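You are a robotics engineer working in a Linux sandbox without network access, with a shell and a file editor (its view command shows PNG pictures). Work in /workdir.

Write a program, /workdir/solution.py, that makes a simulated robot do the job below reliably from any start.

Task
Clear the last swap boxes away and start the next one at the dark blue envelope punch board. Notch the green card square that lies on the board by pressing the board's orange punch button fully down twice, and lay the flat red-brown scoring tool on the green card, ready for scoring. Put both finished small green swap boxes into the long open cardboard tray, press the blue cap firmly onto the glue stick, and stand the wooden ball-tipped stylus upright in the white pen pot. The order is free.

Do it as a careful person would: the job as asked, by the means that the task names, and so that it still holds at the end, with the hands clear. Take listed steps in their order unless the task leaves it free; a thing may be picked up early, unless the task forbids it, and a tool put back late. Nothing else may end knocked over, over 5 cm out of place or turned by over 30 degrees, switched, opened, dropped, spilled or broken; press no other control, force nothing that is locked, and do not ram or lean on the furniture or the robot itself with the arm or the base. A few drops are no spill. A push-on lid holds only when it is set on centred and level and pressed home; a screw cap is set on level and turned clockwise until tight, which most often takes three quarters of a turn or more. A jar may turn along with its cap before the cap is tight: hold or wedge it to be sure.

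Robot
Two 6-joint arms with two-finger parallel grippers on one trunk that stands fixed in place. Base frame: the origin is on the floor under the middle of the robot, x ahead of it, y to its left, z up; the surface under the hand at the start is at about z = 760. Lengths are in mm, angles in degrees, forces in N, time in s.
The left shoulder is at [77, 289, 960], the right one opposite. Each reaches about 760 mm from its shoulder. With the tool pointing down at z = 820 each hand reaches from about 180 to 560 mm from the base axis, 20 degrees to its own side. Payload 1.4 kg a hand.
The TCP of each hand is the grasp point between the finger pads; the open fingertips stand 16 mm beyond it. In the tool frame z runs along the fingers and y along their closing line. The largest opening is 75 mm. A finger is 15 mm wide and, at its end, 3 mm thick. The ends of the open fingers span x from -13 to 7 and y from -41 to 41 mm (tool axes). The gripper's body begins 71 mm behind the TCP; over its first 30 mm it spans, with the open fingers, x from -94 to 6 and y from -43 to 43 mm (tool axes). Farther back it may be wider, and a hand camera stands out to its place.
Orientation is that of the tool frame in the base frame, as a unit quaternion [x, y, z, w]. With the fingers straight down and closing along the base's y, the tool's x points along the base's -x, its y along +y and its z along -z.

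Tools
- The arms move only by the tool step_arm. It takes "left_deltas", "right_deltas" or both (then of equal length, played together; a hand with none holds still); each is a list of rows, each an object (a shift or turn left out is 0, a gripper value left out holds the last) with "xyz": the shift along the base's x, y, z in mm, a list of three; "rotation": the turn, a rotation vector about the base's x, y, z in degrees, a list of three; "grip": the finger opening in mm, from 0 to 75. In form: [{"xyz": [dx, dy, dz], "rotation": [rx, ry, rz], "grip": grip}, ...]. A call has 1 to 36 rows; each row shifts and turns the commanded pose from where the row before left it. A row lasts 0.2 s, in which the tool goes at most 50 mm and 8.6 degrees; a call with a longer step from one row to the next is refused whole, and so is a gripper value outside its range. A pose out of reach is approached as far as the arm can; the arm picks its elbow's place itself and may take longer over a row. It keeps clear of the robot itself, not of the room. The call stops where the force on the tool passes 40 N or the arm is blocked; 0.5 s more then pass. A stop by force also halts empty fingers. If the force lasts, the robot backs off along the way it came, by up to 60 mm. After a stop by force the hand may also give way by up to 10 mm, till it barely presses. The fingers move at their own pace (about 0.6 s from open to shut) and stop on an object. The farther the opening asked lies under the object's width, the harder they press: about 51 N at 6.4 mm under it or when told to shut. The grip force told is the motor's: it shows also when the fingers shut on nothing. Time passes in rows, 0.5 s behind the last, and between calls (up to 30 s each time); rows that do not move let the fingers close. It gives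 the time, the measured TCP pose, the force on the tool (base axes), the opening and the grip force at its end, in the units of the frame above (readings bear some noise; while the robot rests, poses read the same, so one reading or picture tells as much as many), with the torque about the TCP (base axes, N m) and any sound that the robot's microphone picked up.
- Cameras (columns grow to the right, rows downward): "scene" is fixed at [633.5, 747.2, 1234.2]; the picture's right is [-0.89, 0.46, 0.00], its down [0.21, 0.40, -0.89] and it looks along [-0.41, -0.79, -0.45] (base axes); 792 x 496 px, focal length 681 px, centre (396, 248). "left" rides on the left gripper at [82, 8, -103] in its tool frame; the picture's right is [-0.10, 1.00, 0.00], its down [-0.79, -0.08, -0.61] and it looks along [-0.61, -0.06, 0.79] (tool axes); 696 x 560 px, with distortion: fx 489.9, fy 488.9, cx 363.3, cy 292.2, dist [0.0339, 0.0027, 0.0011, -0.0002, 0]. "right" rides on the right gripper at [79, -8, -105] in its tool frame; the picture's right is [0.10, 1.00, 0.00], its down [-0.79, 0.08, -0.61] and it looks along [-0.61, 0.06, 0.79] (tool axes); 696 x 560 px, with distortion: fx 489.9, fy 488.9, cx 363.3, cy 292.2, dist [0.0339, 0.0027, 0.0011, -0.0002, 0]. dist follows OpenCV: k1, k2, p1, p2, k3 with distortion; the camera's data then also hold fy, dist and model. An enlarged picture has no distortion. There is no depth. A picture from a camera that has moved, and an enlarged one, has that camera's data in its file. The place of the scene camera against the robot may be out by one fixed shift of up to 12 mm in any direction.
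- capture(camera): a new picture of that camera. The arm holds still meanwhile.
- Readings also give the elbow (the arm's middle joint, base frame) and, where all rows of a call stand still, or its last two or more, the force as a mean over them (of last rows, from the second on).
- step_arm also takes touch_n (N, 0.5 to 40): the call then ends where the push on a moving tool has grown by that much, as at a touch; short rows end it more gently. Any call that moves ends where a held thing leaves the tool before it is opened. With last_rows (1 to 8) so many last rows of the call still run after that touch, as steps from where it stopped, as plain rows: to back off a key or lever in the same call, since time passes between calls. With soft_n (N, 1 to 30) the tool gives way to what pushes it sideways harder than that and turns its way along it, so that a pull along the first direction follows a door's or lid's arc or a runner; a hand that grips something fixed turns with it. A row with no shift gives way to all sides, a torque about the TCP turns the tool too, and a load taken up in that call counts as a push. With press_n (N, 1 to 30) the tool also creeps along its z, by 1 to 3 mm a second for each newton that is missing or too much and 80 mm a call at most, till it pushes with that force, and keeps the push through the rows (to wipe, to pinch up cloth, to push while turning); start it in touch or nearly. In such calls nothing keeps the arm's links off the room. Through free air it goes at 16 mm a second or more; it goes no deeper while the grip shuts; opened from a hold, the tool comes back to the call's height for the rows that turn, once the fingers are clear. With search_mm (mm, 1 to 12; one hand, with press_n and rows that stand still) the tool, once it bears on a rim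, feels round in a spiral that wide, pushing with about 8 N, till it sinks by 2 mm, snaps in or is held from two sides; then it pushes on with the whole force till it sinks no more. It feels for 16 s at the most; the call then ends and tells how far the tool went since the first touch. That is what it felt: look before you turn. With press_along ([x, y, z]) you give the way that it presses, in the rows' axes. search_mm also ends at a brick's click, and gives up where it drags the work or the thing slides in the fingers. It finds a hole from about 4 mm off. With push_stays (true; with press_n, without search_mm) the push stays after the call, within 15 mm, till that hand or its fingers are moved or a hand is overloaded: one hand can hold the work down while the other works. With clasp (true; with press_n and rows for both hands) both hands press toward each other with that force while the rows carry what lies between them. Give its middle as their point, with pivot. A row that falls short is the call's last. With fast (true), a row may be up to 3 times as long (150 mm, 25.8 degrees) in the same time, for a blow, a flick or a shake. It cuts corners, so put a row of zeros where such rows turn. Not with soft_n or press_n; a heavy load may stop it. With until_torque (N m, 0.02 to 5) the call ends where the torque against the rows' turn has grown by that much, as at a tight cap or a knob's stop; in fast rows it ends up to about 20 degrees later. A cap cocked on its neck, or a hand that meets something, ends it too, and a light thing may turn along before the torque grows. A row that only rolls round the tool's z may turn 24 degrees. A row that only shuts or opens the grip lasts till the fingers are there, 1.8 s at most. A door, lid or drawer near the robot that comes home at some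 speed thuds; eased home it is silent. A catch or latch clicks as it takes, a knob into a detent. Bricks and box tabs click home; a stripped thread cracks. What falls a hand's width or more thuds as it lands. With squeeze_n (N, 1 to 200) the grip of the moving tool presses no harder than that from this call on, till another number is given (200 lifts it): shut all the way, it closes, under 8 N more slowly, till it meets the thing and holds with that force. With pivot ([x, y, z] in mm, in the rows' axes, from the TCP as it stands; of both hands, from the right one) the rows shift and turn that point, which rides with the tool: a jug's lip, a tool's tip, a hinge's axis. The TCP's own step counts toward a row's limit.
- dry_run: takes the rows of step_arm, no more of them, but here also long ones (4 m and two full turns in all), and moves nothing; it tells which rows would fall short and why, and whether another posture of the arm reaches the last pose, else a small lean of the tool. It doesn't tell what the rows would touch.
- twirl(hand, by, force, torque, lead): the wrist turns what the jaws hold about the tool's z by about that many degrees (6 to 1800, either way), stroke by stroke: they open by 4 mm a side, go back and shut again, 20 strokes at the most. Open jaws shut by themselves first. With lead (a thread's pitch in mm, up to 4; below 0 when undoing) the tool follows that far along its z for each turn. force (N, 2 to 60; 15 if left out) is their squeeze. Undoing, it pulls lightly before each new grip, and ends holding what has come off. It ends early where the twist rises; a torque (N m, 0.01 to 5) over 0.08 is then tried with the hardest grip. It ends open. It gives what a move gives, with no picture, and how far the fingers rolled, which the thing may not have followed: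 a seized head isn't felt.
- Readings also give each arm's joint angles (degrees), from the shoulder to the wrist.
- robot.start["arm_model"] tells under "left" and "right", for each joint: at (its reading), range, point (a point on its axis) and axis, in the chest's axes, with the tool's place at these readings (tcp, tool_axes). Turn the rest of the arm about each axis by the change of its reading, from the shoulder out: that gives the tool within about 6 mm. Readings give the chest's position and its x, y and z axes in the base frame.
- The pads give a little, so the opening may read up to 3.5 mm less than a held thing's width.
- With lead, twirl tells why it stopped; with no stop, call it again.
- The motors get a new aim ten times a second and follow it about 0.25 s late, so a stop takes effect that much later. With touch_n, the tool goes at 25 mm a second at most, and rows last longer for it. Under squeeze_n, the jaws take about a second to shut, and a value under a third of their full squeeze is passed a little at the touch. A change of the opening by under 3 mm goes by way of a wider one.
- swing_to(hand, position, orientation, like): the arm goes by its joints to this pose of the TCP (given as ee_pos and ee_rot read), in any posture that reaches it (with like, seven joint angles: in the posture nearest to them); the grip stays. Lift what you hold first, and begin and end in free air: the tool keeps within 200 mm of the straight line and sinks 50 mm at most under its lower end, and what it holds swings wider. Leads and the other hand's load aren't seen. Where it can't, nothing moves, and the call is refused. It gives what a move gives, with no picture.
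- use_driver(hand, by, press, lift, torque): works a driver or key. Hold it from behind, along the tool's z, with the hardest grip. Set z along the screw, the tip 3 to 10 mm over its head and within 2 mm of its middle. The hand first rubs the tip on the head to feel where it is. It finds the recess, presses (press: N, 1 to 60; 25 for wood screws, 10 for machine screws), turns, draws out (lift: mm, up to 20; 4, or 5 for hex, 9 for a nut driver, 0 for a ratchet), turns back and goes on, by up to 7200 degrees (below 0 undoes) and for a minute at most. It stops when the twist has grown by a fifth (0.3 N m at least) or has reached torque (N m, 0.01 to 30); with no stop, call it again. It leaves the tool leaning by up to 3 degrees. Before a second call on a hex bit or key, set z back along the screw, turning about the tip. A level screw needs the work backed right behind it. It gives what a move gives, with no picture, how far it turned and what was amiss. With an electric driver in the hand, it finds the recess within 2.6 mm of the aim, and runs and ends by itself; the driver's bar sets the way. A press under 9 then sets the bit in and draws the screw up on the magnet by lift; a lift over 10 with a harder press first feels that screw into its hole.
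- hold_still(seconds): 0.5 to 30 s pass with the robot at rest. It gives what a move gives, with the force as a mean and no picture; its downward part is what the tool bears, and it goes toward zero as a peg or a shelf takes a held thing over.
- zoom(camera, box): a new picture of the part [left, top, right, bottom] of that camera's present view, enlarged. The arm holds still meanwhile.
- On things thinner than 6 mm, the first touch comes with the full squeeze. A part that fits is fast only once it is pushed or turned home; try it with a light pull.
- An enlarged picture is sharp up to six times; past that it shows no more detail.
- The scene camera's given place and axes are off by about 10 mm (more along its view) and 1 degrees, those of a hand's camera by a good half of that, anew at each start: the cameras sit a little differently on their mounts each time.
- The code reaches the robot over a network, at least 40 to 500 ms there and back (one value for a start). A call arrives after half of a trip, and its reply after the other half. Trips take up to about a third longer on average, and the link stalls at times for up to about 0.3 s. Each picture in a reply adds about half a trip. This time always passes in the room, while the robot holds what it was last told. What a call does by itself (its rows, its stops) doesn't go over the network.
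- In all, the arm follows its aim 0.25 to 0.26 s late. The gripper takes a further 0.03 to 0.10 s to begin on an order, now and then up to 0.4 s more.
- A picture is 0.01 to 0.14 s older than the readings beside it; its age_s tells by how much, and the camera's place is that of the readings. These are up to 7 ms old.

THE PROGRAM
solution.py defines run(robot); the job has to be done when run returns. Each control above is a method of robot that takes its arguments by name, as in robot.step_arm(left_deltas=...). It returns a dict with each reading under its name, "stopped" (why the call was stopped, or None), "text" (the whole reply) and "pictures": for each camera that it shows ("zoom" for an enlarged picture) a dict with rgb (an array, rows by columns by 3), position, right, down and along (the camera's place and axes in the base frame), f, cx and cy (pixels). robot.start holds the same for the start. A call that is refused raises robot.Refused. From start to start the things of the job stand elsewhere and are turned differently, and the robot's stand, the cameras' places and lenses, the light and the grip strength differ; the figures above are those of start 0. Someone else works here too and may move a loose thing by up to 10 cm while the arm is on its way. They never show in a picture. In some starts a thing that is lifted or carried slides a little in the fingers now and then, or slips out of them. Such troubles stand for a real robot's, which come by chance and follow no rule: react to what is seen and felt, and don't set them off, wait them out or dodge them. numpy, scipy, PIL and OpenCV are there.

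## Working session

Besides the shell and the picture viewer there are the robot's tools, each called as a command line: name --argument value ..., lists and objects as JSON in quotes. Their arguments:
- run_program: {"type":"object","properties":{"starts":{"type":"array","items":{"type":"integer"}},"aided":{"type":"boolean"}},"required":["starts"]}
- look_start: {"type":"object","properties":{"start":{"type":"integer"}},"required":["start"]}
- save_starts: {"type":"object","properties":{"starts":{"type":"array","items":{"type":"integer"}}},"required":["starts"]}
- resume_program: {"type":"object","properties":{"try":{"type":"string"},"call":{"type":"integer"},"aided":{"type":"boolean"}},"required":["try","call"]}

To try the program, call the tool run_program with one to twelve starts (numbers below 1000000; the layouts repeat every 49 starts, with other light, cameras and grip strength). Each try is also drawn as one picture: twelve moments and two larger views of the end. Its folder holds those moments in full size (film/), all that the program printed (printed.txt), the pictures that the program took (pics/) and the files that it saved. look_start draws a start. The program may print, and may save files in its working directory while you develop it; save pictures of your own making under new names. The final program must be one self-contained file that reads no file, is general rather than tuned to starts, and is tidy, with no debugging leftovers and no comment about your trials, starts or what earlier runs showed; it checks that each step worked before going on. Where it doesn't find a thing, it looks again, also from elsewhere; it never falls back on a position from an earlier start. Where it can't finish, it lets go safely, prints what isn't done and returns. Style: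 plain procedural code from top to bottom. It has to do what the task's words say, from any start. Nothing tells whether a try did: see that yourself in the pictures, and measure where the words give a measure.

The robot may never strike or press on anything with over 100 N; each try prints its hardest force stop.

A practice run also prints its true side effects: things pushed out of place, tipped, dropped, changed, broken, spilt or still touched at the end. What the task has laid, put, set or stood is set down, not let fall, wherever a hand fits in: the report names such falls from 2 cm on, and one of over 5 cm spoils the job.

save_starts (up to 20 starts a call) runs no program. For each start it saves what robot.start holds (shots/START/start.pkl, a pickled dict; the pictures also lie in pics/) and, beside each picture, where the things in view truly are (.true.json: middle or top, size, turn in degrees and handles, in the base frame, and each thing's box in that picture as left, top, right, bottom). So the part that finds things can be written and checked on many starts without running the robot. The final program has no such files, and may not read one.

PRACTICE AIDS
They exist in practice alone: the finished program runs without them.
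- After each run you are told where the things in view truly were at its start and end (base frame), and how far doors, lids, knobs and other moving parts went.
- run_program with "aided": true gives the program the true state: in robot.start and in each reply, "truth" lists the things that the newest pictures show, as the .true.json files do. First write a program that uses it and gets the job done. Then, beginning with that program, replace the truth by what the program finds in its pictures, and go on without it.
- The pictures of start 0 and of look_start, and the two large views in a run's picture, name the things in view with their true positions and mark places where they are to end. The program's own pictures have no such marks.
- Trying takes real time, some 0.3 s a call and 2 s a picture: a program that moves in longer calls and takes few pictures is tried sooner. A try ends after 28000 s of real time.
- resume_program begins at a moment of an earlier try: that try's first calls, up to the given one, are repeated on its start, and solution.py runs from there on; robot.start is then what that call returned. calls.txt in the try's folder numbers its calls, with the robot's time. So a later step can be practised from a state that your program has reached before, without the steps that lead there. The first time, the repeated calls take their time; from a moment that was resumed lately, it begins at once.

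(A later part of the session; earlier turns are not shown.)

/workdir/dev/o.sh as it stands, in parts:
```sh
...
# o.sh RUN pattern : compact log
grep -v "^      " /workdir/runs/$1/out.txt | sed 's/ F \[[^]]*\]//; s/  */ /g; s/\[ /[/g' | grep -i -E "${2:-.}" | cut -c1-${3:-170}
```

run_program --starts '[20,21,22,23,24,25,29,30,32,37]'

```text
start 20: the program ran to its end; ended at 594 s after 369 calls; force stops 1, the hardest at 40 N; side effects: none; picture: runs/052_start20/film.png
truly, at the start (base frame, mm): orange punch button middle [449.0, 50.0, 787.0], slid to -0.0 (shut 0.0, open 8.0); swap box middle [599.0, 215.0, 773.0], turned -90.0 degrees; cardboard tray top [389.0, 346.0, 764.0], turned -30.0 degrees; swap box middle [599.0, 125.0, 773.0], turned -90.0 degrees; glue stick middle [599.0, 15.0, 804.0], turned -90.0 degrees; scoring tool middle [383.0, -184.0, 763.0], turned 86.0 degrees; card square middle [385.0, 50.0, 768.0]; ball stylus middle [455.0, -316.0, 764.0], turned 34.0 degrees; pen pot top [490.0, -145.0, 764.0], turned -90.0 degrees; pen pot middle [490.0, -145.0, 809.0], turned -90.0 degrees; envelope punch board middle [391.0, 49.0, 771.0], turned -90.0 degrees; cardboard tray middle [389.0, 346.0, 774.0], turned -30.0 degrees; glue stick cap middle [600.0, -70.0, 778.0], turned -90.0 degrees; circle punch lever middle [597.0, -276.0, 802.0], turned to -0.0 degrees (shut 0.0, open 7.0); circle punch middle [604.0, -275.0, 775.0], turned -86.0 degrees; heart punch lever middle [604.0, -384.0, 803.0], turned to -0.0 degrees (shut 0.0, open 7.0)
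truly, at the end (base frame, mm): orange punch button middle [450.0, 50.0, 787.0], slid to -0.0 (shut 0.0, open 8.0); swap box middle [430.0, 322.0, 773.0], turned -90.0 degrees; cardboard tray top [390.0, 347.0, 764.0], turned -30.0 degrees; swap box middle [351.0, 364.0, 773.0], turned -80.0 degrees; glue stick middle [600.0, 15.0, 804.0], turned -89.0 degrees; scoring tool middle [384.0, 53.0, 771.0], turned 59.0 degrees; card square middle [385.0, 50.0, 768.0]; ball stylus middle [511.0, -161.0, 817.0], turned 165.0 degrees; pen pot top [490.0, -145.0, 764.0], turned -90.0 degrees; cardboard tray middle [390.0, 347.0, 774.0], turned -30.0 degrees; pen pot middle [490.0, -145.0, 809.0], turned -90.0 degrees; envelope punch board middle [391.0, 49.0, 771.0], turned -90.0 degrees; circle punch lever middle [597.0, -276.0, 802.0], turned to -0.0 degrees (shut 0.0, open 7.0); circle punch middle [604.0, -275.0, 775.0], turned -86.0 degrees; heart punch lever middle [604.0, -384.0, 803.0], turned to -0.0 degrees (shut 0.0, open 7.0); glue stick cap middle [600.0, 15.0, 838.0], turned -40.0 degrees
truly, parts that move: orange punch button slides from 0 (shut) to 8 (open) mm: -0 at the start, -0 to 8 on the way, -0 at the end; circle punch lever turns from 0 (shut) to 7 (open) degrees: -0 at the start, -0 to -0 on the way, -0 at the end; heart punch lever turns from 0 (shut) to 7 (open) degrees: -0 at the start, -0 to -0 on the way, -0 at the end; flower embosser lever turns from 0 (shut) to 7 (open) degrees: -0 at the start, -0 to -0 on the way, -0 at the end; kitchen scale tare button slides from 0 (shut) to 2 (open) mm: -0 at the start, -0 to -0 on the way, -0 at the end
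cal [386.3  46.5   0.1 104.3] 0.73 [1.2 1.3 1.4] [9, 9]
cal [386.4  46.5   0.1 104.3] 0.74 [1.2 1.3 1.4] [9, 9]

start 21: the program ran to its end; ended at 554 s after 336 calls; force stops 0; side effects: none; picture: runs/052_start21/film.png
truly, at the start (base frame, mm): orange punch button middle [399.0, 50.0, 787.0], slid to -0.0 (shut 0.0, open 8.0); swap box middle [549.0, 215.0, 773.0], turned -90.0 degrees; cardboard tray top [299.0, 324.0, 764.0], turned 142.0 degrees; swap box middle [549.0, 125.0, 773.0], turned -90.0 degrees; glue stick middle [549.0, 15.0, 804.0], turned -90.0 degrees; scoring tool middle [245.0, -171.0, 763.0], turned -168.0 degrees; card square middle [335.0, 50.0, 768.0]; ball stylus middle [379.0, -255.0, 764.0], turned -134.0 degrees; pen pot top [440.0, -145.0, 764.0], turned -90.0 degrees; pen pot middle [440.0, -145.0, 809.0], turned -90.0 degrees; envelope punch board middle [341.0, 49.0, 771.0], turned -90.0 degrees; cardboard tray middle [299.0, 324.0, 774.0], turned 142.0 degrees; glue stick cap middle [550.0, -70.0, 778.0], turned -90.0 degrees; circle punch lever middle [547.0, -276.0, 802.0], turned to -0.0 degrees (shut 0.0, open 7.0); circle punch middle [553.0, -275.0, 775.0], turned -86.0 degrees; heart punch lever middle [554.0, -385.0, 803.0], turned to -0.0 degrees (shut 0.0, open 7.0)
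truly, at the end (base frame, mm): orange punch button middle [400.0, 50.0, 787.0], slid to -0.0 (shut 0.0, open 8.0); swap box middle [333.0, 295.0, 773.0], turned 160.0 degrees; cardboard tray top [299.0, 324.0, 764.0], turned 142.0 degrees; swap box middle [261.0, 349.0, 773.0], turned -138.0 degrees; glue stick middle [549.0, 15.0, 804.0], turned -90.0 degrees; scoring tool middle [332.0, 49.0, 771.0], turned -82.0 degrees; card square middle [335.0, 50.0, 768.0]; ball stylus middle [455.0, -170.0, 817.0], turned 103.0 degrees; pen pot top [441.0, -148.0, 764.0], turned -90.0 degrees; cardboard tray middle [299.0, 324.0, 774.0], turned 142.0 degrees; pen pot middle [441.0, -148.0, 809.0], turned -90.0 degrees; envelope punch board middle [341.0, 49.0, 771.0], turned -90.0 degrees; circle punch lever middle [547.0, -276.0, 802.0], turned to -0.0 degrees (shut 0.0, open 7.0); circle punch middle [553.0, -275.0, 775.0], turned -86.0 degrees; heart punch lever middle [554.0, -385.0, 803.0], turned to -0.0 degrees (shut 0.0, open 7.0); glue stick cap middle [549.0, 15.0, 838.0], turned -90.0 degrees
truly, parts that move: orange punch button slides from 0 (shut) to 8 (open) mm: -0 at the start, -0 to 8 on the way, -0 at the end; circle punch lever turns from 0 (shut) to 7 (open) degrees: -0 at the start, -0 to -0 on the way, -0 at the end; heart punch lever turns from 0 (shut) to 7 (open) degrees: -0 at the start, -0 to -0 on the way, -0 at the end; flower embosser lever turns from 0 (shut) to 7 (open) degrees: -0 at the start, -0 to -0 on the way, -0 at the end; kitchen scale tare button slides from 0 (shut) to 2 (open) mm: -0 at the start, -0 to -0 on the way, -0 at the end
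cal [334.3  51.3  -0.1 104.5] 0.67 [1.  1.1 1.2] [9, 9]
cal [334.3  51.3  -0.1 104.5] 0.68 [1.  1.1 1.1] [9, 9]

start 22: the program ran to its end; ended at 633 s after 311 calls; force stops 0; side effects: none; picture: runs/052_start22/film.png
truly, at the start (base frame, mm): orange punch button middle [399.0, 0.0, 787.0], slid to -0.0 (shut 0.0, open 8.0); swap box middle [549.0, 165.0, 773.0], turned -90.0 degrees; cardboard tray top [305.0, 287.0, 764.0], turned 159.0 degrees; swap box middle [549.0, 75.0, 773.0], turned -90.0 degrees; glue stick middle [549.0, -35.0, 804.0], turned -90.0 degrees; scoring tool middle [249.0, -210.0, 763.0], turned -175.0 degrees; card square middle [335.0, 0.0, 768.0]; ball stylus middle [419.0, -341.0, 764.0], turned 60.0 degrees; pen pot top [398.0, -219.0, 764.0], turned -152.0 degrees; pen pot middle [398.0, -219.0, 809.0], turned -152.0 degrees; envelope punch board middle [341.0, -1.0, 771.0], turned -90.0 degrees; cardboard tray middle [305.0, 287.0, 774.0], turned 159.0 degrees; glue stick cap middle [550.0, -120.0, 778.0], turned -90.0 degrees; circle punch lever middle [547.0, -326.0, 802.0], turned to -0.0 degrees (shut 0.0, open 7.0); card square middle [554.0, 336.0, 763.0]; circle punch middle [553.0, -325.0, 775.0], turned -86.0 degrees
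truly, at the end (base frame, mm): orange punch button middle [400.0, 0.0, 787.0], slid to -0.0 (shut 0.0, open 8.0); swap box middle [345.0, 272.0, 773.0], turned 168.0 degrees; cardboard tray top [305.0, 287.0, 764.0], turned 159.0 degrees; swap box middle [263.0, 304.0, 773.0], turned -151.0 degrees; glue stick middle [550.0, -35.0, 804.0], turned -90.0 degrees; scoring tool middle [330.0, -3.0, 771.0], turned -119.0 degrees; card square middle [335.0, 0.0, 768.0]; ball stylus middle [426.0, -216.0, 817.0], turned 165.0 degrees; pen pot top [401.0, -218.0, 764.0], turned -152.0 degrees; pen pot middle [401.0, -218.0, 809.0], turned -152.0 degrees; cardboard tray middle [305.0, 287.0, 774.0], turned 159.0 degrees; circle punch lever middle [547.0, -326.0, 802.0], turned to -0.0 degrees (shut 0.0, open 7.0); envelope punch board middle [341.0, -1.0, 771.0], turned -90.0 degrees; circle punch middle [553.0, -325.0, 775.0], turned -86.0 degrees; glue stick cap middle [550.0, -35.0, 838.0], turned -60.0 degrees; card square middle [554.0, 336.0, 763.0]
truly, parts that move: orange punch button slides from 0 (shut) to 8 (open) mm: -0 at the start, -0 to 8 on the way, -0 at the end; circle punch lever turns from 0 (shut) to 7 (open) degrees: -0 at the start, -0 to -0 on the way, -0 at the end; flower embosser lever turns from 0 (shut) to 7 (open) degrees: -0 at the start, -0 to -0 on the way, -0 at the end; heart punch lever turns from 0 (shut) to 7 (open) degrees: -0 at the start, -0 to -0 on the way, -0 at the end; kitchen scale tare button slides from 0 (shut) to 2 (open) mm: -0 at the start, -0 to -0 on the way, -0 at the end
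cal [338.   -2.2  -0.2 104.2] 0.69 [0.9 1.2 1.3] [8, 9]
cal [337.5  -2.3  -0.1 104.2] 0.68 [0.9 1.1 1.3] [9, 9]
move thing: the stylus met something on its way down

start 23: the program ran to its end; ended at 493 s after 287 calls; force stops 0; side effects: none; picture: runs/052_start23/film.png
truly, at the start (base frame, mm): orange punch button middle [399.0, 100.0, 787.0], slid to -0.0 (shut 0.0, open 8.0); swap box middle [549.0, 265.0, 773.0], turned -90.0 degrees; cardboard tray top [354.0, 464.0, 764.0], turned 125.0 degrees; swap box middle [549.0, 175.0, 773.0], turned -90.0 degrees; glue stick middle [549.0, 65.0, 804.0], turned -90.0 degrees; scoring tool middle [245.0, -155.0, 763.0], turned 159.0 degrees; card square middle [335.0, 100.0, 768.0]; ball stylus middle [327.0, -296.0, 764.0], turned -144.0 degrees; pen pot top [440.0, -95.0, 764.0], turned -90.0 degrees; pen pot middle [440.0, -95.0, 809.0], turned -90.0 degrees; envelope punch board middle [341.0, 99.0, 771.0], turned -90.0 degrees; cardboard tray middle [354.0, 464.0, 774.0], turned 125.0 degrees; card square middle [554.0, 436.0, 763.0]; glue stick cap middle [550.0, -20.0, 778.0], turned -90.0 degrees; craft mat middle [631.0, 415.0, 761.0], turned -86.0 degrees; circle punch lever middle [547.0, -226.0, 802.0], turned to -0.0 degrees (shut 0.0, open 7.0)
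truly, at the end (base frame, mm): orange punch button middle [400.0, 100.0, 787.0], slid to -0.0 (shut 0.0, open 8.0); swap box middle [376.0, 425.0, 773.0], turned 24.0 degrees; cardboard tray top [354.0, 464.0, 764.0], turned 125.0 degrees; swap box middle [329.0, 500.0, 773.0], turned -166.0 degrees; glue stick middle [549.0, 65.0, 804.0], turned -90.0 degrees; scoring tool middle [327.0, 101.0, 771.0], turned 119.0 degrees; card square middle [335.0, 100.0, 768.0]; ball stylus middle [465.0, -79.0, 817.0], turned -151.0 degrees; pen pot top [444.0, -93.0, 764.0], turned -90.0 degrees; envelope punch board middle [341.0, 99.0, 771.0], turned -90.0 degrees; pen pot middle [444.0, -93.0, 809.0], turned -90.0 degrees; circle punch lever middle [547.0, -226.0, 802.0], turned to -0.0 degrees (shut 0.0, open 7.0); heart punch lever middle [554.0, -335.0, 803.0], turned to -0.0 degrees (shut 0.0, open 7.0); cardboard tray middle [354.0, 464.0, 774.0], turned 125.0 degrees; glue stick cap middle [549.0, 65.0, 838.0], turned -80.0 degrees; circle punch middle [553.0, -225.0, 775.0], turned -86.0 degrees
truly, parts that move: orange punch button slides from 0 (shut) to 8 (open) mm: -0 at the start, -0 to 8 on the way, -0 at the end; circle punch lever turns from 0 (shut) to 7 (open) degrees: -0 at the start, -0 to -0 on the way, -0 at the end; flower embosser lever turns from 0 (shut) to 7 (open) degrees: -0 at the start, -0 to -0 on the way, -0 at the end; heart punch lever turns from 0 (shut) to 7 (open) degrees: -0 at the start, -0 to -0 on the way, -0 at the end; kitchen scale tare button slides from 0 (shut) to 2 (open) mm: -0 at the start, -0 to -0 on the way, -0 at the end
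cal [336.1 102.1   0.  104.2] 0.54 [0.9 1.  1.1] [9, 9]
cal [336.1 102.1   0.1 104.2] 0.54 [1.  1.  1.2] [9, 9]
move thing: the arm fell short of its aim

start 24: the program ran to its end; ended at 543 s after 304 calls; force stops 0; side effects: none; picture: runs/052_start24/film.png
truly, at the start (base frame, mm): orange punch button middle [399.0, 50.0, 787.0], slid to -0.0 (shut 0.0, open 8.0); swap box middle [549.0, 215.0, 773.0], turned -90.0 degrees; cardboard tray top [327.0, 397.0, 764.0], turned 6.0 degrees; swap box middle [549.0, 125.0, 773.0], turned -90.0 degrees; glue stick middle [549.0, 15.0, 804.0], turned -90.0 degrees; scoring tool middle [341.0, -247.0, 763.0], turned -100.0 degrees; card square middle [335.0, 50.0, 768.0]; ball stylus middle [396.0, -363.0, 764.0], turned -178.0 degrees; pen pot top [440.0, -145.0, 764.0], turned -90.0 degrees; envelope punch board middle [341.0, 49.0, 771.0], turned -90.0 degrees; pen pot middle [440.0, -145.0, 809.0], turned -90.0 degrees; cardboard tray middle [327.0, 397.0, 774.0], turned 6.0 degrees; glue stick cap middle [550.0, -70.0, 778.0], turned -90.0 degrees; grid paper pad middle [649.0, 35.0, 762.0], turned -86.0 degrees; circle punch lever middle [547.0, -276.0, 802.0], turned to -0.0 degrees (shut 0.0, open 7.0); card square middle [554.0, 386.0, 763.0]
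truly, at the end (base frame, mm): orange punch button middle [400.0, 50.0, 787.0], slid to -0.0 (shut 0.0, open 8.0); swap box middle [368.0, 402.0, 773.0], turned -74.0 degrees; cardboard tray top [328.0, 397.0, 764.0], turned 6.0 degrees; swap box middle [280.0, 392.0, 773.0], turned -54.0 degrees; glue stick middle [549.0, 15.0, 804.0], turned -90.0 degrees; scoring tool middle [334.0, 52.0, 771.0], turned 58.0 degrees; card square middle [336.0, 50.0, 768.0]; ball stylus middle [455.0, -169.0, 817.0], turned 130.0 degrees; pen pot top [441.0, -147.0, 764.0], turned -90.0 degrees; pen pot middle [441.0, -147.0, 809.0], turned -90.0 degrees; cardboard tray middle [328.0, 397.0, 774.0], turned 6.0 degrees; envelope punch board middle [341.0, 49.0, 771.0], turned -90.0 degrees; circle punch lever middle [547.0, -276.0, 802.0], turned to -0.0 degrees (shut 0.0, open 7.0); circle punch middle [553.0, -275.0, 775.0], turned -86.0 degrees; heart punch lever middle [554.0, -385.0, 803.0], turned to -0.0 degrees (shut 0.0, open 7.0); glue stick cap middle [549.0, 15.0, 838.0], turned -83.0 degrees
truly, parts that move: orange punch button slides from 0 (shut) to 8 (open) mm: -0 at the start, -0 to 8 on the way, -0 at the end; circle punch lever turns from 0 (shut) to 7 (open) degrees: -0 at the start, -0 to -0 on the way, -0 at the end; heart punch lever turns from 0 (shut) to 7 (open) degrees: -0 at the start, -0 to -0 on the way, -0 at the end; flower embosser lever turns from 0 (shut) to 7 (open) degrees: -0 at the start, -0 to -0 on the way, -0 at the end; kitchen scale tare button slides from 0 (shut) to 2 (open) mm: -0 at the start, -0 to -0 on the way, -0 at the end; green ink pad lid turns from 0 (shut) to 180 (open) degrees: -0 at the start, -0 to -0 on the way, -0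 at the end
cal [332.9  52.8  -0.2 104.3] 0.56 [0.8 0.9 1.1] [9, 9]
cal [333.1  52.8  -0.2 104.3] 0.57 [0.8 0.9 1.1] [9, 9]

start 25: the program ran to its end; ended at 403 s after 269 calls; force stops 1, the hardest at 40 N; side effects: none; picture: runs/052_start25/film.png
truly, at the start (base frame, mm): orange punch button middle [449.0, 50.0, 787.0], slid to -0.0 (shut 0.0, open 8.0); swap box middle [599.0, 215.0, 773.0], turned -90.0 degrees; cardboard tray top [333.0, 333.0, 764.0], turned -124.0 degrees; swap box middle [599.0, 125.0, 773.0], turned -90.0 degrees; glue stick middle [599.0, 15.0, 804.0], turned -90.0 degrees; scoring tool middle [305.0, -142.0, 763.0], turned -178.0 degrees; card square middle [385.0, 50.0, 768.0]; ball stylus middle [355.0, -308.0, 764.0], turned 128.0 degrees; pen pot top [490.0, -145.0, 764.0], turned -90.0 degrees; envelope punch board middle [391.0, 49.0, 771.0], turned -90.0 degrees; cardboard tray middle [333.0, 333.0, 774.0], turned -124.0 degrees; pen pot middle [490.0, -145.0, 809.0], turned -90.0 degrees; glue stick cap middle [600.0, -70.0, 778.0], turned -90.0 degrees; card square middle [604.0, 386.0, 763.0]; circle punch lever middle [597.0, -276.0, 802.0], turned to -0.0 degrees (shut 0.0, open 7.0); circle punch middle [603.0, -275.0, 775.0], turned -86.0 degrees
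truly, at the end (base frame, mm): orange punch button middle [450.0, 50.0, 787.0], slid to -0.0 (shut 0.0, open 8.0); swap box middle [359.0, 369.0, 773.0], turned -74.0 degrees; cardboard tray top [334.0, 333.0, 764.0], turned -124.0 degrees; swap box middle [308.0, 297.0, 773.0], turned -44.0 degrees; glue stick middle [599.0, 14.0, 804.0], turned -90.0 degrees; scoring tool middle [380.0, 47.0, 771.0], turned -62.0 degrees; card square middle [385.0, 50.0, 768.0]; ball stylus middle [515.0, -133.0, 817.0], turned -148.0 degrees; pen pot top [492.0, -144.0, 764.0], turned -90.0 degrees; cardboard tray middle [334.0, 333.0, 774.0], turned -124.0 degrees; pen pot middle [492.0, -144.0, 809.0], turned -90.0 degrees; envelope punch board middle [391.0, 49.0, 771.0], turned -90.0 degrees; circle punch lever middle [597.0, -276.0, 802.0], turned to -0.0 degrees (shut 0.0, open 7.0); circle punch middle [603.0, -275.0, 775.0], turned -86.0 degrees; heart punch lever middle [604.0, -385.0, 803.0], turned to -0.0 degrees (shut 0.0, open 7.0); glue stick cap middle [599.0, 14.0, 838.0], turned -49.0 degrees
truly, parts that move: orange punch button slides from 0 (shut) to 8 (open) mm: -0 at the start, -0 to 8 on the way, -0 at the end; circle punch lever turns from 0 (shut) to 7 (open) degrees: -0 at the start, -0 to -0 on the way, -0 at the end; kitchen scale tare button slides from 0 (shut) to 2 (open) mm: -0 at the start, -0 to -0 on the way, -0 at the end; heart punch lever turns from 0 (shut) to 7 (open) degrees: -0 at the start, -0 to -0 on the way, -0 at the end; flower embosser lever turns from 0 (shut) to 7 (open) degrees: -0 at the start, -0 to -0 on the way, -0 at the end
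cal [384.9  50.6   0.  104.5] 0.54 [0.7 0.8 1.1] [9, 9]
cal [384.9  50.6   0.  104.5] 0.54 [0.7 0.8 1.1] [9, 9]

start 29: the program ran to its end; ended at 489 s after 267 calls; force stops 0; side effects: none; picture: runs/052_start29/film.png
truly, at the start (base frame, mm): orange punch button middle [349.0, 50.0, 787.0], slid to -0.0 (shut 0.0, open 8.0); swap box middle [499.0, 215.0, 773.0], turned -90.0 degrees; cardboard tray top [284.0, 294.0, 764.0], turned -7.0 degrees; swap box middle [499.0, 125.0, 773.0], turned -90.0 degrees; glue stick middle [499.0, 15.0, 804.0], turned -90.0 degrees; scoring tool middle [262.0, -180.0, 763.0], turned 76.0 degrees; card square middle [285.0, 50.0, 768.0]; ball stylus middle [385.0, -276.0, 764.0], turned 57.0 degrees; pen pot top [369.0, -142.0, 764.0], turned 180.0 degrees; pen pot middle [369.0, -142.0, 809.0], turned 180.0 degrees; cardboard tray middle [284.0, 294.0, 774.0], turned -7.0 degrees; envelope punch board middle [291.0, 49.0, 771.0], turned -90.0 degrees; glue stick cap middle [500.0, -70.0, 778.0], turned -90.0 degrees; circle punch lever middle [497.0, -276.0, 802.0], turned to -0.0 degrees (shut 0.0, open 7.0); circle punch middle [503.0, -275.0, 775.0], turned -86.0 degrees; card square middle [504.0, 386.0, 763.0]
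truly, at the end (base frame, mm): orange punch button middle [350.0, 50.0, 787.0], slid to -0.0 (shut 0.0, open 8.0); swap box middle [324.0, 290.0, 773.0], turned -97.0 degrees; cardboard tray top [284.0, 294.0, 764.0], turned -7.0 degrees; swap box middle [238.0, 300.0, 773.0], turned -57.0 degrees; glue stick middle [500.0, 15.0, 804.0], turned -90.0 degrees; scoring tool middle [281.0, 52.0, 771.0], turned 57.0 degrees; card square middle [285.0, 50.0, 768.0]; ball stylus middle [390.0, -131.0, 817.0], turned -152.0 degrees; pen pot top [369.0, -142.0, 764.0], turned 180.0 degrees; pen pot middle [369.0, -142.0, 809.0], turned 180.0 degrees; cardboard tray middle [284.0, 294.0, 774.0], turned -7.0 degrees; circle punch lever middle [497.0, -276.0, 802.0], turned to -0.0 degrees (shut 0.0, open 7.0); envelope punch board middle [291.0, 49.0, 771.0], turned -90.0 degrees; circle punch middle [503.0, -275.0, 775.0], turned -86.0 degrees; heart punch lever middle [504.0, -385.0, 803.0], turned to -0.0 degrees (shut 0.0, open 7.0); glue stick cap middle [500.0, 15.0, 838.0], turned -81.0 degrees
truly, parts that move: orange punch button slides from 0 (shut) to 8 (open) mm: -0 at the start, -0 to 8 on the way, -0 at the end; circle punch lever turns from 0 (shut) to 7 (open) degrees: -0 at the start, -0 to -0 on the way, -0 at the end; flower embosser lever turns from 0 (shut) to 7 (open) degrees: -0 at the start, -0 to -0 on the way, -0 at the end; heart punch lever turns from 0 (shut) to 7 (open) degrees: -0 at the start, -0 to -0 on the way, -0 at the end; kitchen scale tare button slides from 0 (shut) to 2 (open) mm: -0 at the start, -0 to -0 on the way, -0 at the end
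cal [285.1  52.   -0.1 104.2] 0.5 [0.8 0.8 1.1] [9, 8]
cal [285.8  52.7  -0.2 104.4] 0.53 [1.  1.1 1.1] [9, 9]

start 30: the program ran to its end; ended at 544 s after 366 calls; force stops 0; side effects: none; picture: runs/052_start30/film.png
truly, at the start (base frame, mm): orange punch button middle [449.0, 50.0, 787.0], slid to -0.0 (shut 0.0, open 8.0); swap box middle [599.0, 215.0, 773.0], turned -90.0 degrees; cardboard tray top [403.0, 324.0, 764.0], turned 166.0 degrees; swap box middle [599.0, 125.0, 773.0], turned -90.0 degrees; glue stick middle [599.0, 15.0, 804.0], turned -90.0 degrees; scoring tool middle [317.0, -255.0, 763.0], turned -167.0 degrees; card square middle [385.0, 50.0, 768.0]; ball stylus middle [472.0, -258.0, 764.0], turned 13.0 degrees; pen pot top [400.0, -156.0, 764.0], turned 116.0 degrees; pen pot middle [400.0, -156.0, 809.0], turned 116.0 degrees; envelope punch board middle [391.0, 49.0, 771.0], turned -90.0 degrees; cardboard tray middle [403.0, 324.0, 774.0], turned 166.0 degrees; circle punch lever middle [597.0, -276.0, 802.0], turned to -0.0 degrees (shut 0.0, open 7.0); glue stick cap middle [600.0, -70.0, 778.0], turned -90.0 degrees; circle punch middle [603.0, -275.0, 775.0], turned -86.0 degrees; card square middle [604.0, 386.0, 763.0]
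truly, at the end (base frame, mm): orange punch button middle [450.0, 50.0, 787.0], slid to -0.0 (shut 0.0, open 8.0); swap box middle [449.0, 312.0, 773.0], turned -84.0 degrees; cardboard tray top [404.0, 324.0, 764.0], turned 166.0 degrees; swap box middle [365.0, 335.0, 773.0], turned -84.0 degrees; glue stick middle [600.0, 15.0, 804.0], turned -90.0 degrees; scoring tool middle [381.0, 46.0, 771.0], turned -62.0 degrees; card square middle [385.0, 50.0, 768.0]; ball stylus middle [399.0, -161.0, 806.0], turned -72.0 degrees; pen pot top [403.0, -159.0, 764.0], turned 116.0 degrees; pen pot middle [403.0, -159.0, 809.0], turned 116.0 degrees; cardboard tray middle [404.0, 324.0, 774.0], turned 166.0 degrees; envelope punch board middle [391.0, 49.0, 771.0], turned -90.0 degrees; circle punch lever middle [597.0, -276.0, 802.0], turned to -0.0 degrees (shut 0.0, open 7.0); circle punch middle [603.0, -275.0, 775.0], turned -86.0 degrees; heart punch lever middle [604.0, -385.0, 803.0], turned to -0.0 degrees (shut 0.0, open 7.0); glue stick cap middle [600.0, 15.0, 838.0], turned -100.0 degrees
truly, parts that move: orange punch button slides from 0 (shut) to 8 (open) mm: -0 at the start, -0 to 8 on the way, -0 at the end; circle punch lever turns from 0 (shut) to 7 (open) degrees: -0 at the start, -0 to -0 on the way, -0 at the end; heart punch lever turns from 0 (shut) to 7 (open) degrees: -0 at the start, -0 to -0 on the way, -0 at the end; flower embosser lever turns from 0 (shut) to 7 (open) degrees: -0 at the start, -0 to -0 on the way, -0 at the end; kitchen scale tare button slides from 0 (shut) to 2 (open) mm: -0 at the start, -0 to -0 on the way, -0 at the end; green ink pad lid turns from 0 (shut) to 180 (open) degrees: -0 at the start, -0 to -0 on the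 way, -0 at the end
cal [384.9  52.3  -0.2 104.2] 0.66 [0.9 1.  1.1] [9, 9]
cal [384.8  52.3  -0.2 104.2] 0.72 [0.9 1.  1.1] [9, 9]

start 32: the program ran to its end; ended at 440 s after 296 calls; force stops 1, the hardest at 40 N; side effects: none; picture: runs/052_start32/film.png
truly, at the start (base frame, mm): orange punch button middle [349.0, 100.0, 787.0], slid to -0.0 (shut 0.0, open 8.0); swap box middle [499.0, 265.0, 773.0], turned -90.0 degrees; cardboard tray top [292.0, 386.0, 764.0], turned -110.0 degrees; swap box middle [499.0, 175.0, 773.0], turned -90.0 degrees; glue stick middle [499.0, 65.0, 804.0], turned -90.0 degrees; scoring tool middle [255.0, -160.0, 763.0], turned -161.0 degrees; card square middle [285.0, 100.0, 768.0]; ball stylus middle [377.0, -328.0, 764.0], turned 54.0 degrees; pen pot top [390.0, -95.0, 764.0], turned -90.0 degrees; pen pot middle [390.0, -95.0, 809.0], turned -90.0 degrees; envelope punch board middle [291.0, 99.0, 771.0], turned -90.0 degrees; cardboard tray middle [292.0, 386.0, 774.0], turned -110.0 degrees; circle punch lever middle [497.0, -226.0, 802.0], turned to -0.0 degrees (shut 0.0, open 7.0); glue stick cap middle [500.0, -20.0, 778.0], turned -90.0 degrees; circle punch middle [503.0, -225.0, 775.0], turned -86.0 degrees; heart punch lever middle [504.0, -335.0, 803.0], turned to -0.0 degrees (shut 0.0, open 7.0)
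truly, at the end (base frame, mm): orange punch button middle [350.0, 100.0, 787.0], slid to -0.0 (shut 0.0, open 8.0); swap box middle [306.0, 426.0, 773.0], turned -30.0 degrees; cardboard tray top [292.0, 386.0, 764.0], turned -110.0 degrees; swap box middle [273.0, 342.0, 773.0], turned -31.0 degrees; glue stick middle [499.0, 64.0, 804.0], turned -90.0 degrees; scoring tool middle [281.0, 99.0, 771.0], turned -92.0 degrees; card square middle [285.0, 100.0, 768.0]; ball stylus middle [411.0, -83.0, 817.0], turned -140.0 degrees; pen pot top [390.0, -95.0, 764.0], turned -90.0 degrees; pen pot middle [390.0, -95.0, 809.0], turned -90.0 degrees; envelope punch board middle [291.0, 99.0, 771.0], turned -90.0 degrees; cardboard tray middle [292.0, 386.0, 774.0], turned -110.0 degrees; circle punch lever middle [497.0, -226.0, 802.0], turned to -0.0 degrees (shut 0.0, open 7.0); heart punch lever middle [504.0, -335.0, 803.0], turned to -0.0 degrees (shut 0.0, open 7.0); glue stick cap middle [499.0, 64.0, 838.0], turned -90.0 degrees; circle punch middle [503.0, -225.0, 775.0], turned -86.0 degrees
truly, parts that move: orange punch button slides from 0 (shut) to 8 (open) mm: -0 at the start, -0 to 8 on the way, -0 at the end; circle punch lever turns from 0 (shut) to 7 (open) degrees: -0 at the start, -0 to -0 on the way, -0 at the end; heart punch lever turns from 0 (shut) to 7 (open) degrees: -0 at the start, -0 to -0 on the way, -0 at the end; flower embosser lever turns from 0 (shut) to 7 (open) degrees: -0 at the start, -0 to -0 on the way, -0 at the end; kitchen scale tare button slides from 0 (shut) to 2 (open) mm: -0 at the start, -0 to -0 on the way, -0 at the end
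cal [287.3  99.1   0.1 104.3] 0.54 [1.2 1.4 3.2] [9, 9]
cal [287.2  99.2   0.1 104.4] 0.49 [1.1 1.4 1.5] [9, 9]
move thing: the fingers missed the second box

start 37: the program ran to its end; ended at 434 s after 271 calls; force stops 1, the hardest at 40 N; side effects: none; picture: runs/052_start37/film.png
truly, at the start (base frame, mm): orange punch button middle [449.0, 100.0, 787.0], slid to -0.0 (shut 0.0, open 8.0); swap box middle [599.0, 265.0, 773.0], turned -90.0 degrees; swap box middle [599.0, 175.0, 773.0], turned -90.0 degrees; glue stick middle [599.0, 65.0, 804.0], turned -90.0 degrees; scoring tool middle [340.0, -141.0, 763.0], turned -25.0 degrees; card square middle [385.0, 100.0, 768.0]; ball stylus middle [356.0, -257.0, 764.0], turned -110.0 degrees; pen pot top [490.0, -95.0, 764.0], turned -90.0 degrees; envelope punch board middle [391.0, 99.0, 771.0], turned -90.0 degrees; pen pot middle [490.0, -95.0, 809.0], turned -90.0 degrees; glue stick cap middle [600.0, -20.0, 778.0], turned -90.0 degrees; cardboard tray middle [409.0, 463.0, 774.0], turned -170.0 degrees; circle punch lever middle [597.0, -226.0, 802.0], turned to -0.0 degrees (shut 0.0, open 7.0); circle punch middle [604.0, -225.0, 775.0], turned -86.0 degrees; grid paper pad middle [699.0, 85.0, 762.0], turned -86.0 degrees
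truly, at the end (base frame, mm): orange punch button middle [449.0, 100.0, 787.0], slid to -0.0 (shut 0.0, open 8.0); swap box middle [453.0, 470.0, 773.0], turned -70.0 degrees; cardboard tray top [409.0, 463.0, 764.0], turned -170.0 degrees; swap box middle [369.0, 457.0, 773.0], turned -70.0 degrees; glue stick middle [599.0, 65.0, 804.0], turned -90.0 degrees; scoring tool middle [382.0, 102.0, 771.0], turned -62.0 degrees; card square middle [385.0, 100.0, 768.0]; ball stylus middle [512.0, -85.0, 817.0], turned -166.0 degrees; pen pot top [490.0, -95.0, 764.0], turned -90.0 degrees; envelope punch board middle [391.0, 99.0, 771.0], turned -90.0 degrees; pen pot middle [490.0, -95.0, 809.0], turned -90.0 degrees; cardboard tray middle [409.0, 463.0, 774.0], turned -170.0 degrees; circle punch lever middle [597.0, -226.0, 802.0], turned to -0.0 degrees (shut 0.0, open 7.0); heart punch lever middle [604.0, -334.0, 803.0], turned to -0.0 degrees (shut 0.0, open 7.0); glue stick cap middle [599.0, 65.0, 838.0], turned -90.0 degrees; circle punch middle [604.0, -225.0, 775.0], turned -86.0 degrees
truly, parts that move: orange punch button slides from 0 (shut) to 8 (open) mm: -0 at the start, -0 to 8 on the way, -0 at the end; circle punch lever turns from 0 (shut) to 7 (open) degrees: -0 at the start, -0 to -0 on the way, -0 at the end; heart punch lever turns from 0 (shut) to 7 (open) degrees: -0 at the start, -0 to -0 on the way, -0 at the end; green ink pad lid turns from 0 (shut) to 180 (open) degrees: -0 at the start, -0 to -0 on the way, -0 at the end; flower embosser lever turns from 0 (shut) to 7 (open) degrees: -0 at the start, -0 to -0 on the way, -0 at the end; kitchen scale tare button slides from 0 (shut) to 2 (open) mm: -0 at the start, -0 to -0 on the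 way, -0 at the end
cal [386.6  99.9   0.  104.2] 0.53 [1.3 1.4 1.7] [9, 9]
cal [386.6  99.8   0.  104.2] 0.55 [1.2 1.4 1.7] [9, 9]
```

```bash
cd /workdir; for s in 30 22; do echo == $s; grep -v "^      " runs/052_start$s/out.txt | sed 's/  */ /g; s/\[ /[/g' | sed -n '/sighted stylus/,$p' | cut -c1-200 | head -32; done; echo == 23; grep -B4 -A4 TROUBLE runs/052_start23/out.txt | cut -c1-220; echo == 32; grep -B4 -A6 TROUBLE runs/052_start32/out.txt | cut -c1-220; for s in 20 21 22 23 24 25 29 30 32 37; do echo -n "$s pecks: "; grep -c peck runs/052_start$s/out.txt; done
```

```text
== 30
313 r sighted stylus [477. -256.5 760. ] [1.5 0. 0. ] 0 0.83 [432.3 -264.2 840.7] F [-2.6 0.3 1.8] o 22.6 
324 r at stylus 1.6508668099069155 [440.9 -264.6 779.2] F [-1.8 1.1 6. ] o 22.8 
327 r shut stylus [-37.1 0. 17.5 0. 6. 0. 0. 23. -0.9] [441.7 -265.5 780. ] F [0.4 -0.3 1.7] o 7.7 
331 r sighted card [385.5 52. 768.7] [1. 0.5 0. ] 0 0.85 [401. -86.7 1011.9] F [-3.4 -3.5 -2.8] o 7.7 
339 r down -0.46352000489889633 [-36.4 0. 20. 0. 6. 0. 0. 23. 0. ] [343. -61.7 787.6] F [-0.4 0.3 1.7] o 7.7 
340 r eased [343.3 -61.8 787.8] F [-1.2 -1. 0.2] o 7.7 
345 r sighted stylus [367.6 -38.6 768. ] [-2.5 -1.5 0. ] 1 0.92 [339.4 -70.1 986.9] F [-4.1 -2.8 -2.3] o 75.1 
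359 l sighted stylus [368.6 -36.1 768. ] [1. 2.5 0. ] 177 0.62 [329.4 -76.6 849.6] F [-2. 7.1 -0.3] o 22.8 
363 l sighted stylus [368.6 -42.1 768. ] [0. -6. 0.] -177 0.93 [304.4 44.3 997.7] F [3.2 -4.2 2.5] o 75.1 
366 l sighted stylus [369.1 -40.6 768. ] [0.5 1.5 0. ] 0 0.93 [271.8 -21.1 998.9] F [-1.7 4. -1. ] o 75.1 
383 l at stylus -1.251744967384525 [344.2 -65.5 785.3] F [0.1 0.1 4.7] o 23.2 
386 l shut stylus [-35.5 0. 18.6 180. -18. 0. 0. 23. -0. ] [344.7 -65.5 785.3] F [1.8 -4.7 3.1] o 7.6 
392 l sighted pot [401.5 -156.5 760. ] [2.5 -2. 0. ] 0 0.45 [252.9 -103.6 1017.5] F [0.6 -1.5 -0.9] o 7.6 
407 l down -4.364882196983444 [-34.7 0. 17.6 180. -18. 0. 0. 23. 0. ] [410.5 -169.4 849.1] F [0.9 -0.3 3.9] o 7.6 
408 l eased [410.9 -169.2 849.5] F [-3.3 2.6 1.3] o 7.6 
414 l sighted stylus NO [325.4 -42.4 1037.3] F [-1.7 1.3 -2.9] o 74.9 
416 l sighted stylus NO [237. -111.3 1010.8] F [0. 4.4 -1.7] o 74.9 
420 l sighted stylus NO [416.5 14.8 1010. ] F [-3.4 1.6 -2.2] o 74.9 
455 r survey 
462 r sighted tool [338. -317. 760.] [21. -62.5 0. ] -5 0.89 [287.4 -260. 840.4] F [1.3 0.9 0.1] o 34.0 
464 r sighted tool [343. -330.5 760. ] [5. -13.5 0. ] 0 0.92 [279.1 -318.7 1009.7] F [0.4 -0.2 -2.1] o 74.9 
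467 r sighted tool [345. -331. 760.] [2. -0.5 0. ] 0 0.89 [345.6 -329. 835.1] F [0. -0.7 3.1] o 42.2 
478 r at tool 2.3102686671293213 [348.2 -330.8 779. ] F [-0.6 0.9 7.4] o 33.9 
481 r shut tool [-3. -0. 16.7 180. 0. 0. 0. 34. -0. ] [349.2 -332. 779.3] F [-0.2 -0.2 2.6] o 16.6 
486 r sighted card [386. 52. 768.7] [1.5 0.5 0. ] 0 0.83 [409.2 -97.6 1003.3] F [-4. -3.5 -3.5] o 16.6 
494 r down -0.06938165655640205 [-4.1 0. 19.3 180. 0. 0. 0. 34. 0. ] [378.4 54.1 790.4] F [-2.4 -5.6 0.5] o 16.6 
495 r eased [378. 54.7 790.7] F [2.4 3.8 -0.7] o 16.6 
501 r sighted tool [381.3 50.1 768. ] [1.5 -1. -3.4] -0 0.83 [316.7 -27.3 1008.4] F [2.7 4.4 2.7] o 75.0 
534 l survey 
== 22
391 r sighted stylus NO [395.1 -391.5 840.2] F [2.2 -2.1 -0.5] o 23.2 
397 r sighted stylus [422. -345.5 760. ] [0. -1. 0.] 0 0.84 [373.9 -343.7 979.9] F [0.1 -0.2 -0.6] o 74.9 
415 r at stylus 2.0747476930858966 [404.6 -375.9 780.6] F [-2.5 1.8 4.5] o 23.3 
419 r shut stylus [-35.5 0. 18.6 180. -18. 0. 0. 23. -0. ] [406.7 -377.5 780.5] F [1.3 -0.7 1.9] o 7.4 
427 r sighted pot [401. -222.5 760. ] [0.5 -0.5 0. ] 0 0.51 [343.7 -332.9 1041.1] F [-0.1 -0.2 0.9] o 6.0 
438 r down 19.325782203657695 [-35.3 0. 20.6 180. -18. 0. 0. 23. 0. ] [416.2 -220.4 874.1] F [1.4 -0.8 3.5] o 6.0 
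438 r TROUBLE move_thing ['stylus'] the stylus met something on its way down [416.2 -220.4 874.1] F [1.4 -0.8 3.5] o 6.0 
452 r down 1.6269136903388244 [-35.3 0. 20.6 180. -18. 0. 0. 23. 0. ] [408.2 -376.2 782.1] F [-2.7 2.6 3.2] o 7.4 
453 r eased [408.7 -376.6 782.1] F [-2.2 0.9 3.2] o 7.4 
462 r sighted stylus [427.4 -343.1 760. ] [2. 2.5 -1.5] 0 0.83 [379.4 -343.8 976. ] F [-0.5 -0.7 -1.5] o 74.9 
469 r sighted stylus NO [405.8 -392.4 835. ] F [-1.7 1.6 1.2] o 37.5 
475 r sighted stylus [426.9 -342.6 760. ] [-0.5 0.5 0. ] 0 0.82 [378.2 -341.1 974.4] F [-0.8 -0.6 -1.3] o 74.8 
495 r at stylus 1.7087088484018977 [418.7 -376.8 780.3] F [1. -2.5 5.8] o 37.8 
503 r shut stylus [-35.5 0. 18.6 180. -18. 0. 7. 37. -0. ] [420.1 -378.5 780.6] F [-0.3 -0.4 3.2] o 6.7 
511 r sighted pot [399. -223. 760.] [-2. -0.5 0. ] 0 0.51 [344.6 -331.9 1038.7] F [-4.5 1.4 -2.2] o 6.7 
524 r down 1.7771549514706066 [-34.8 0. 20.6 180. -18. 0. 0. 23. 0. ] [413.5 -219.7 855.7] F [-0.5 0.4 4.2] o 6.7 
526 r eased [414.1 -218.9 856. ] F [-0.1 -1. 2.1] o 6.7 
533 r sighted stylus [399. -223. 760.] [0. 0. 0.] 0 0.51 [318.6 -243.9 1030.9] F [-2.1 0.5 -1.9] o 74.5 
537 r sighted tool [255. -213. 760.] [5. 0. 0.] -1 0.90 [242. -213.4 839.8] F [3.3 2.8 -0.7] o 38.8 
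551 r at tool 0.47733301343657786 [255.7 -212.7 778.4] F [-2.6 -0.8 10.4] o 34.3 
554 r shut tool [-0.8 -0. 18. 180. 10. 0. 0. 34. -0. ] [255.8 -213.4 778.9] F [1.1 0.7 0.9] o 16.4 
559 r sighted card [338. -2.5 768.7] [1. 0. 0.] 0 0.81 [360.4 -152.5 1003. ] F [-3.7 -1.5 -2.8] o 16.4 
570 r down -0.613921338915361 [-0.8 0. 18.9 180. 10. 0. 0. 34. 0. ] [334. -1.3 789.4] F [0.2 -0.8 0.9] o 16.4 
572 r eased [334.6 -1.6 789.3] F [1.2 1.2 -0.4] o 16.4 
578 r sighted tool [334.3 -4.2 768. ] [0. -2. -2.4] -0 0.92 [269.7 -82.5 1001.8] F [1.1 1.2 -0.5] o 74.9 
622 l survey 
== 23
367 r down -0.8008647266580056 [-36.    0.   19.3 180.  -18.    0.    0.   23.    0. ] [454.6 -85.3 854.4] F [-0.3 -0.3  3.9] o 7.0 
368 r eased [454.9 -85.2 855.4] F [ 0.3 -0.6  1.1] o 7.0 
375 r sighted stylus [441.  -94.5 760. ] [0. 0. 0.] 0 0.42 [ 356.4 -146.3 1054.7] F [-3.  -2.  -2.6] o 74.9 
387 l sighted tool [ 247. -154.  760.] [ 2.  -0.5  0. ] 0 0.93 [ 235.7 -149.1  840.5] F [-1.2  6.6 -0.1] o 34.0 
401 l TROUBLE move_thing ['tool'] the arm fell short of its aim [ 247.7 -152.8  777.8] F [-1.5  5.   3.6] o 34.0 
405 l sighted tool [ 248.5 -156.   760. ] [ 1.5 -2.   0. ] 0 0.92 [ 221.4 -143.7  832.5] F [ 1.2 -0.3 -1.5] o 34.1 
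419 l at tool 0.38833534602247255 [ 232.6 -150.3  777.8] F [ 2.1 -4.5  4.4] o 34.1 
422 l shut tool [ 18.1  -0.   17.4 180.    5.    0.    0.   34.   -3. ] [ 233.1 -148.7  777.9] F [-0.5  1.4  2. ] o 14.9 
427 l sighted card [335.5 101.  768.7] [ 1.  -1.5  0. ] 0 0.85 [ 211.7   57.9 1017.5] F [-0.5 -1.7 -0.7] o 14.9 
== 32
173 l sighted first box [307.8 426.3 764. ] [-0.5 -3.  -0.3] 0 0.64 [259.4 412.3 995.5] F [ 0.4  0.2 -1.4] o 75.1 
178 l sighted second box [502. 175. 764.] [0.5 0.5 0. ] 0 0.68 [495.9 173.4 845.5] F [-6.2  2.3 -0.5] o 70.3 
186 l at second box 1.1447354034942236 [499.4 175.6 785.4] F [-0.2 -0.4  1.4] o 70.3 
190 l shut second box [  0.    2.6  20.3 270.    4.    0.    0.   70.   -0. ] [498.6 175.4 782.2] F [-0.9  0.4  1. ] o 0.2 
190 l TROUBLE move_thing ['second box'] the fingers missed the second box [498.6 175.4 782.2] F [-0.9  0.4  1. ] o 0.2 
197 l sighted second box NO [502.7 171.8 843.3] F [ 4.4 -1.5  0.5] o 51.7 
201 l sighted second box [577. 122. 764.] [ 75. -53.   0.] 0 0.57 [418.4 206.  983.1] F [ 2.1  0.  -0.2] o 75.1 
204 l sighted second box [576.5 123.  764. ] [-0.5  1.   0. ] 0 0.62 [460.2  81.8 968.2] F [-2.9  2.1 -0.8] o 75.1 
206 l sighted second box [575.5 123.5 764. ] [-1.   0.5  0. ] 0 0.67 [548.2 121.5 849. ] F [ 0.3 -0.3  1.6] o 69.9 
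217 l at second box 1.0257566366481115 [570.5 123.5 786.8] F [-0.1 -0.7  0.9] o 69.9 
219 l shut second box [  0.    5.5  21.8 270.   24.    0.    0.   70.   -0. ] [569.6 123.6 783.5] F [-2.2  0.6  0.9] o 52.7 
20 pecks: 4
21 pecks: 0
22 pecks: 0
23 pecks: 0
24 pecks: 0
25 pecks: 0
29 pecks: 0
30 pecks: 2
32 pecks: 1
37 pecks: 0
```

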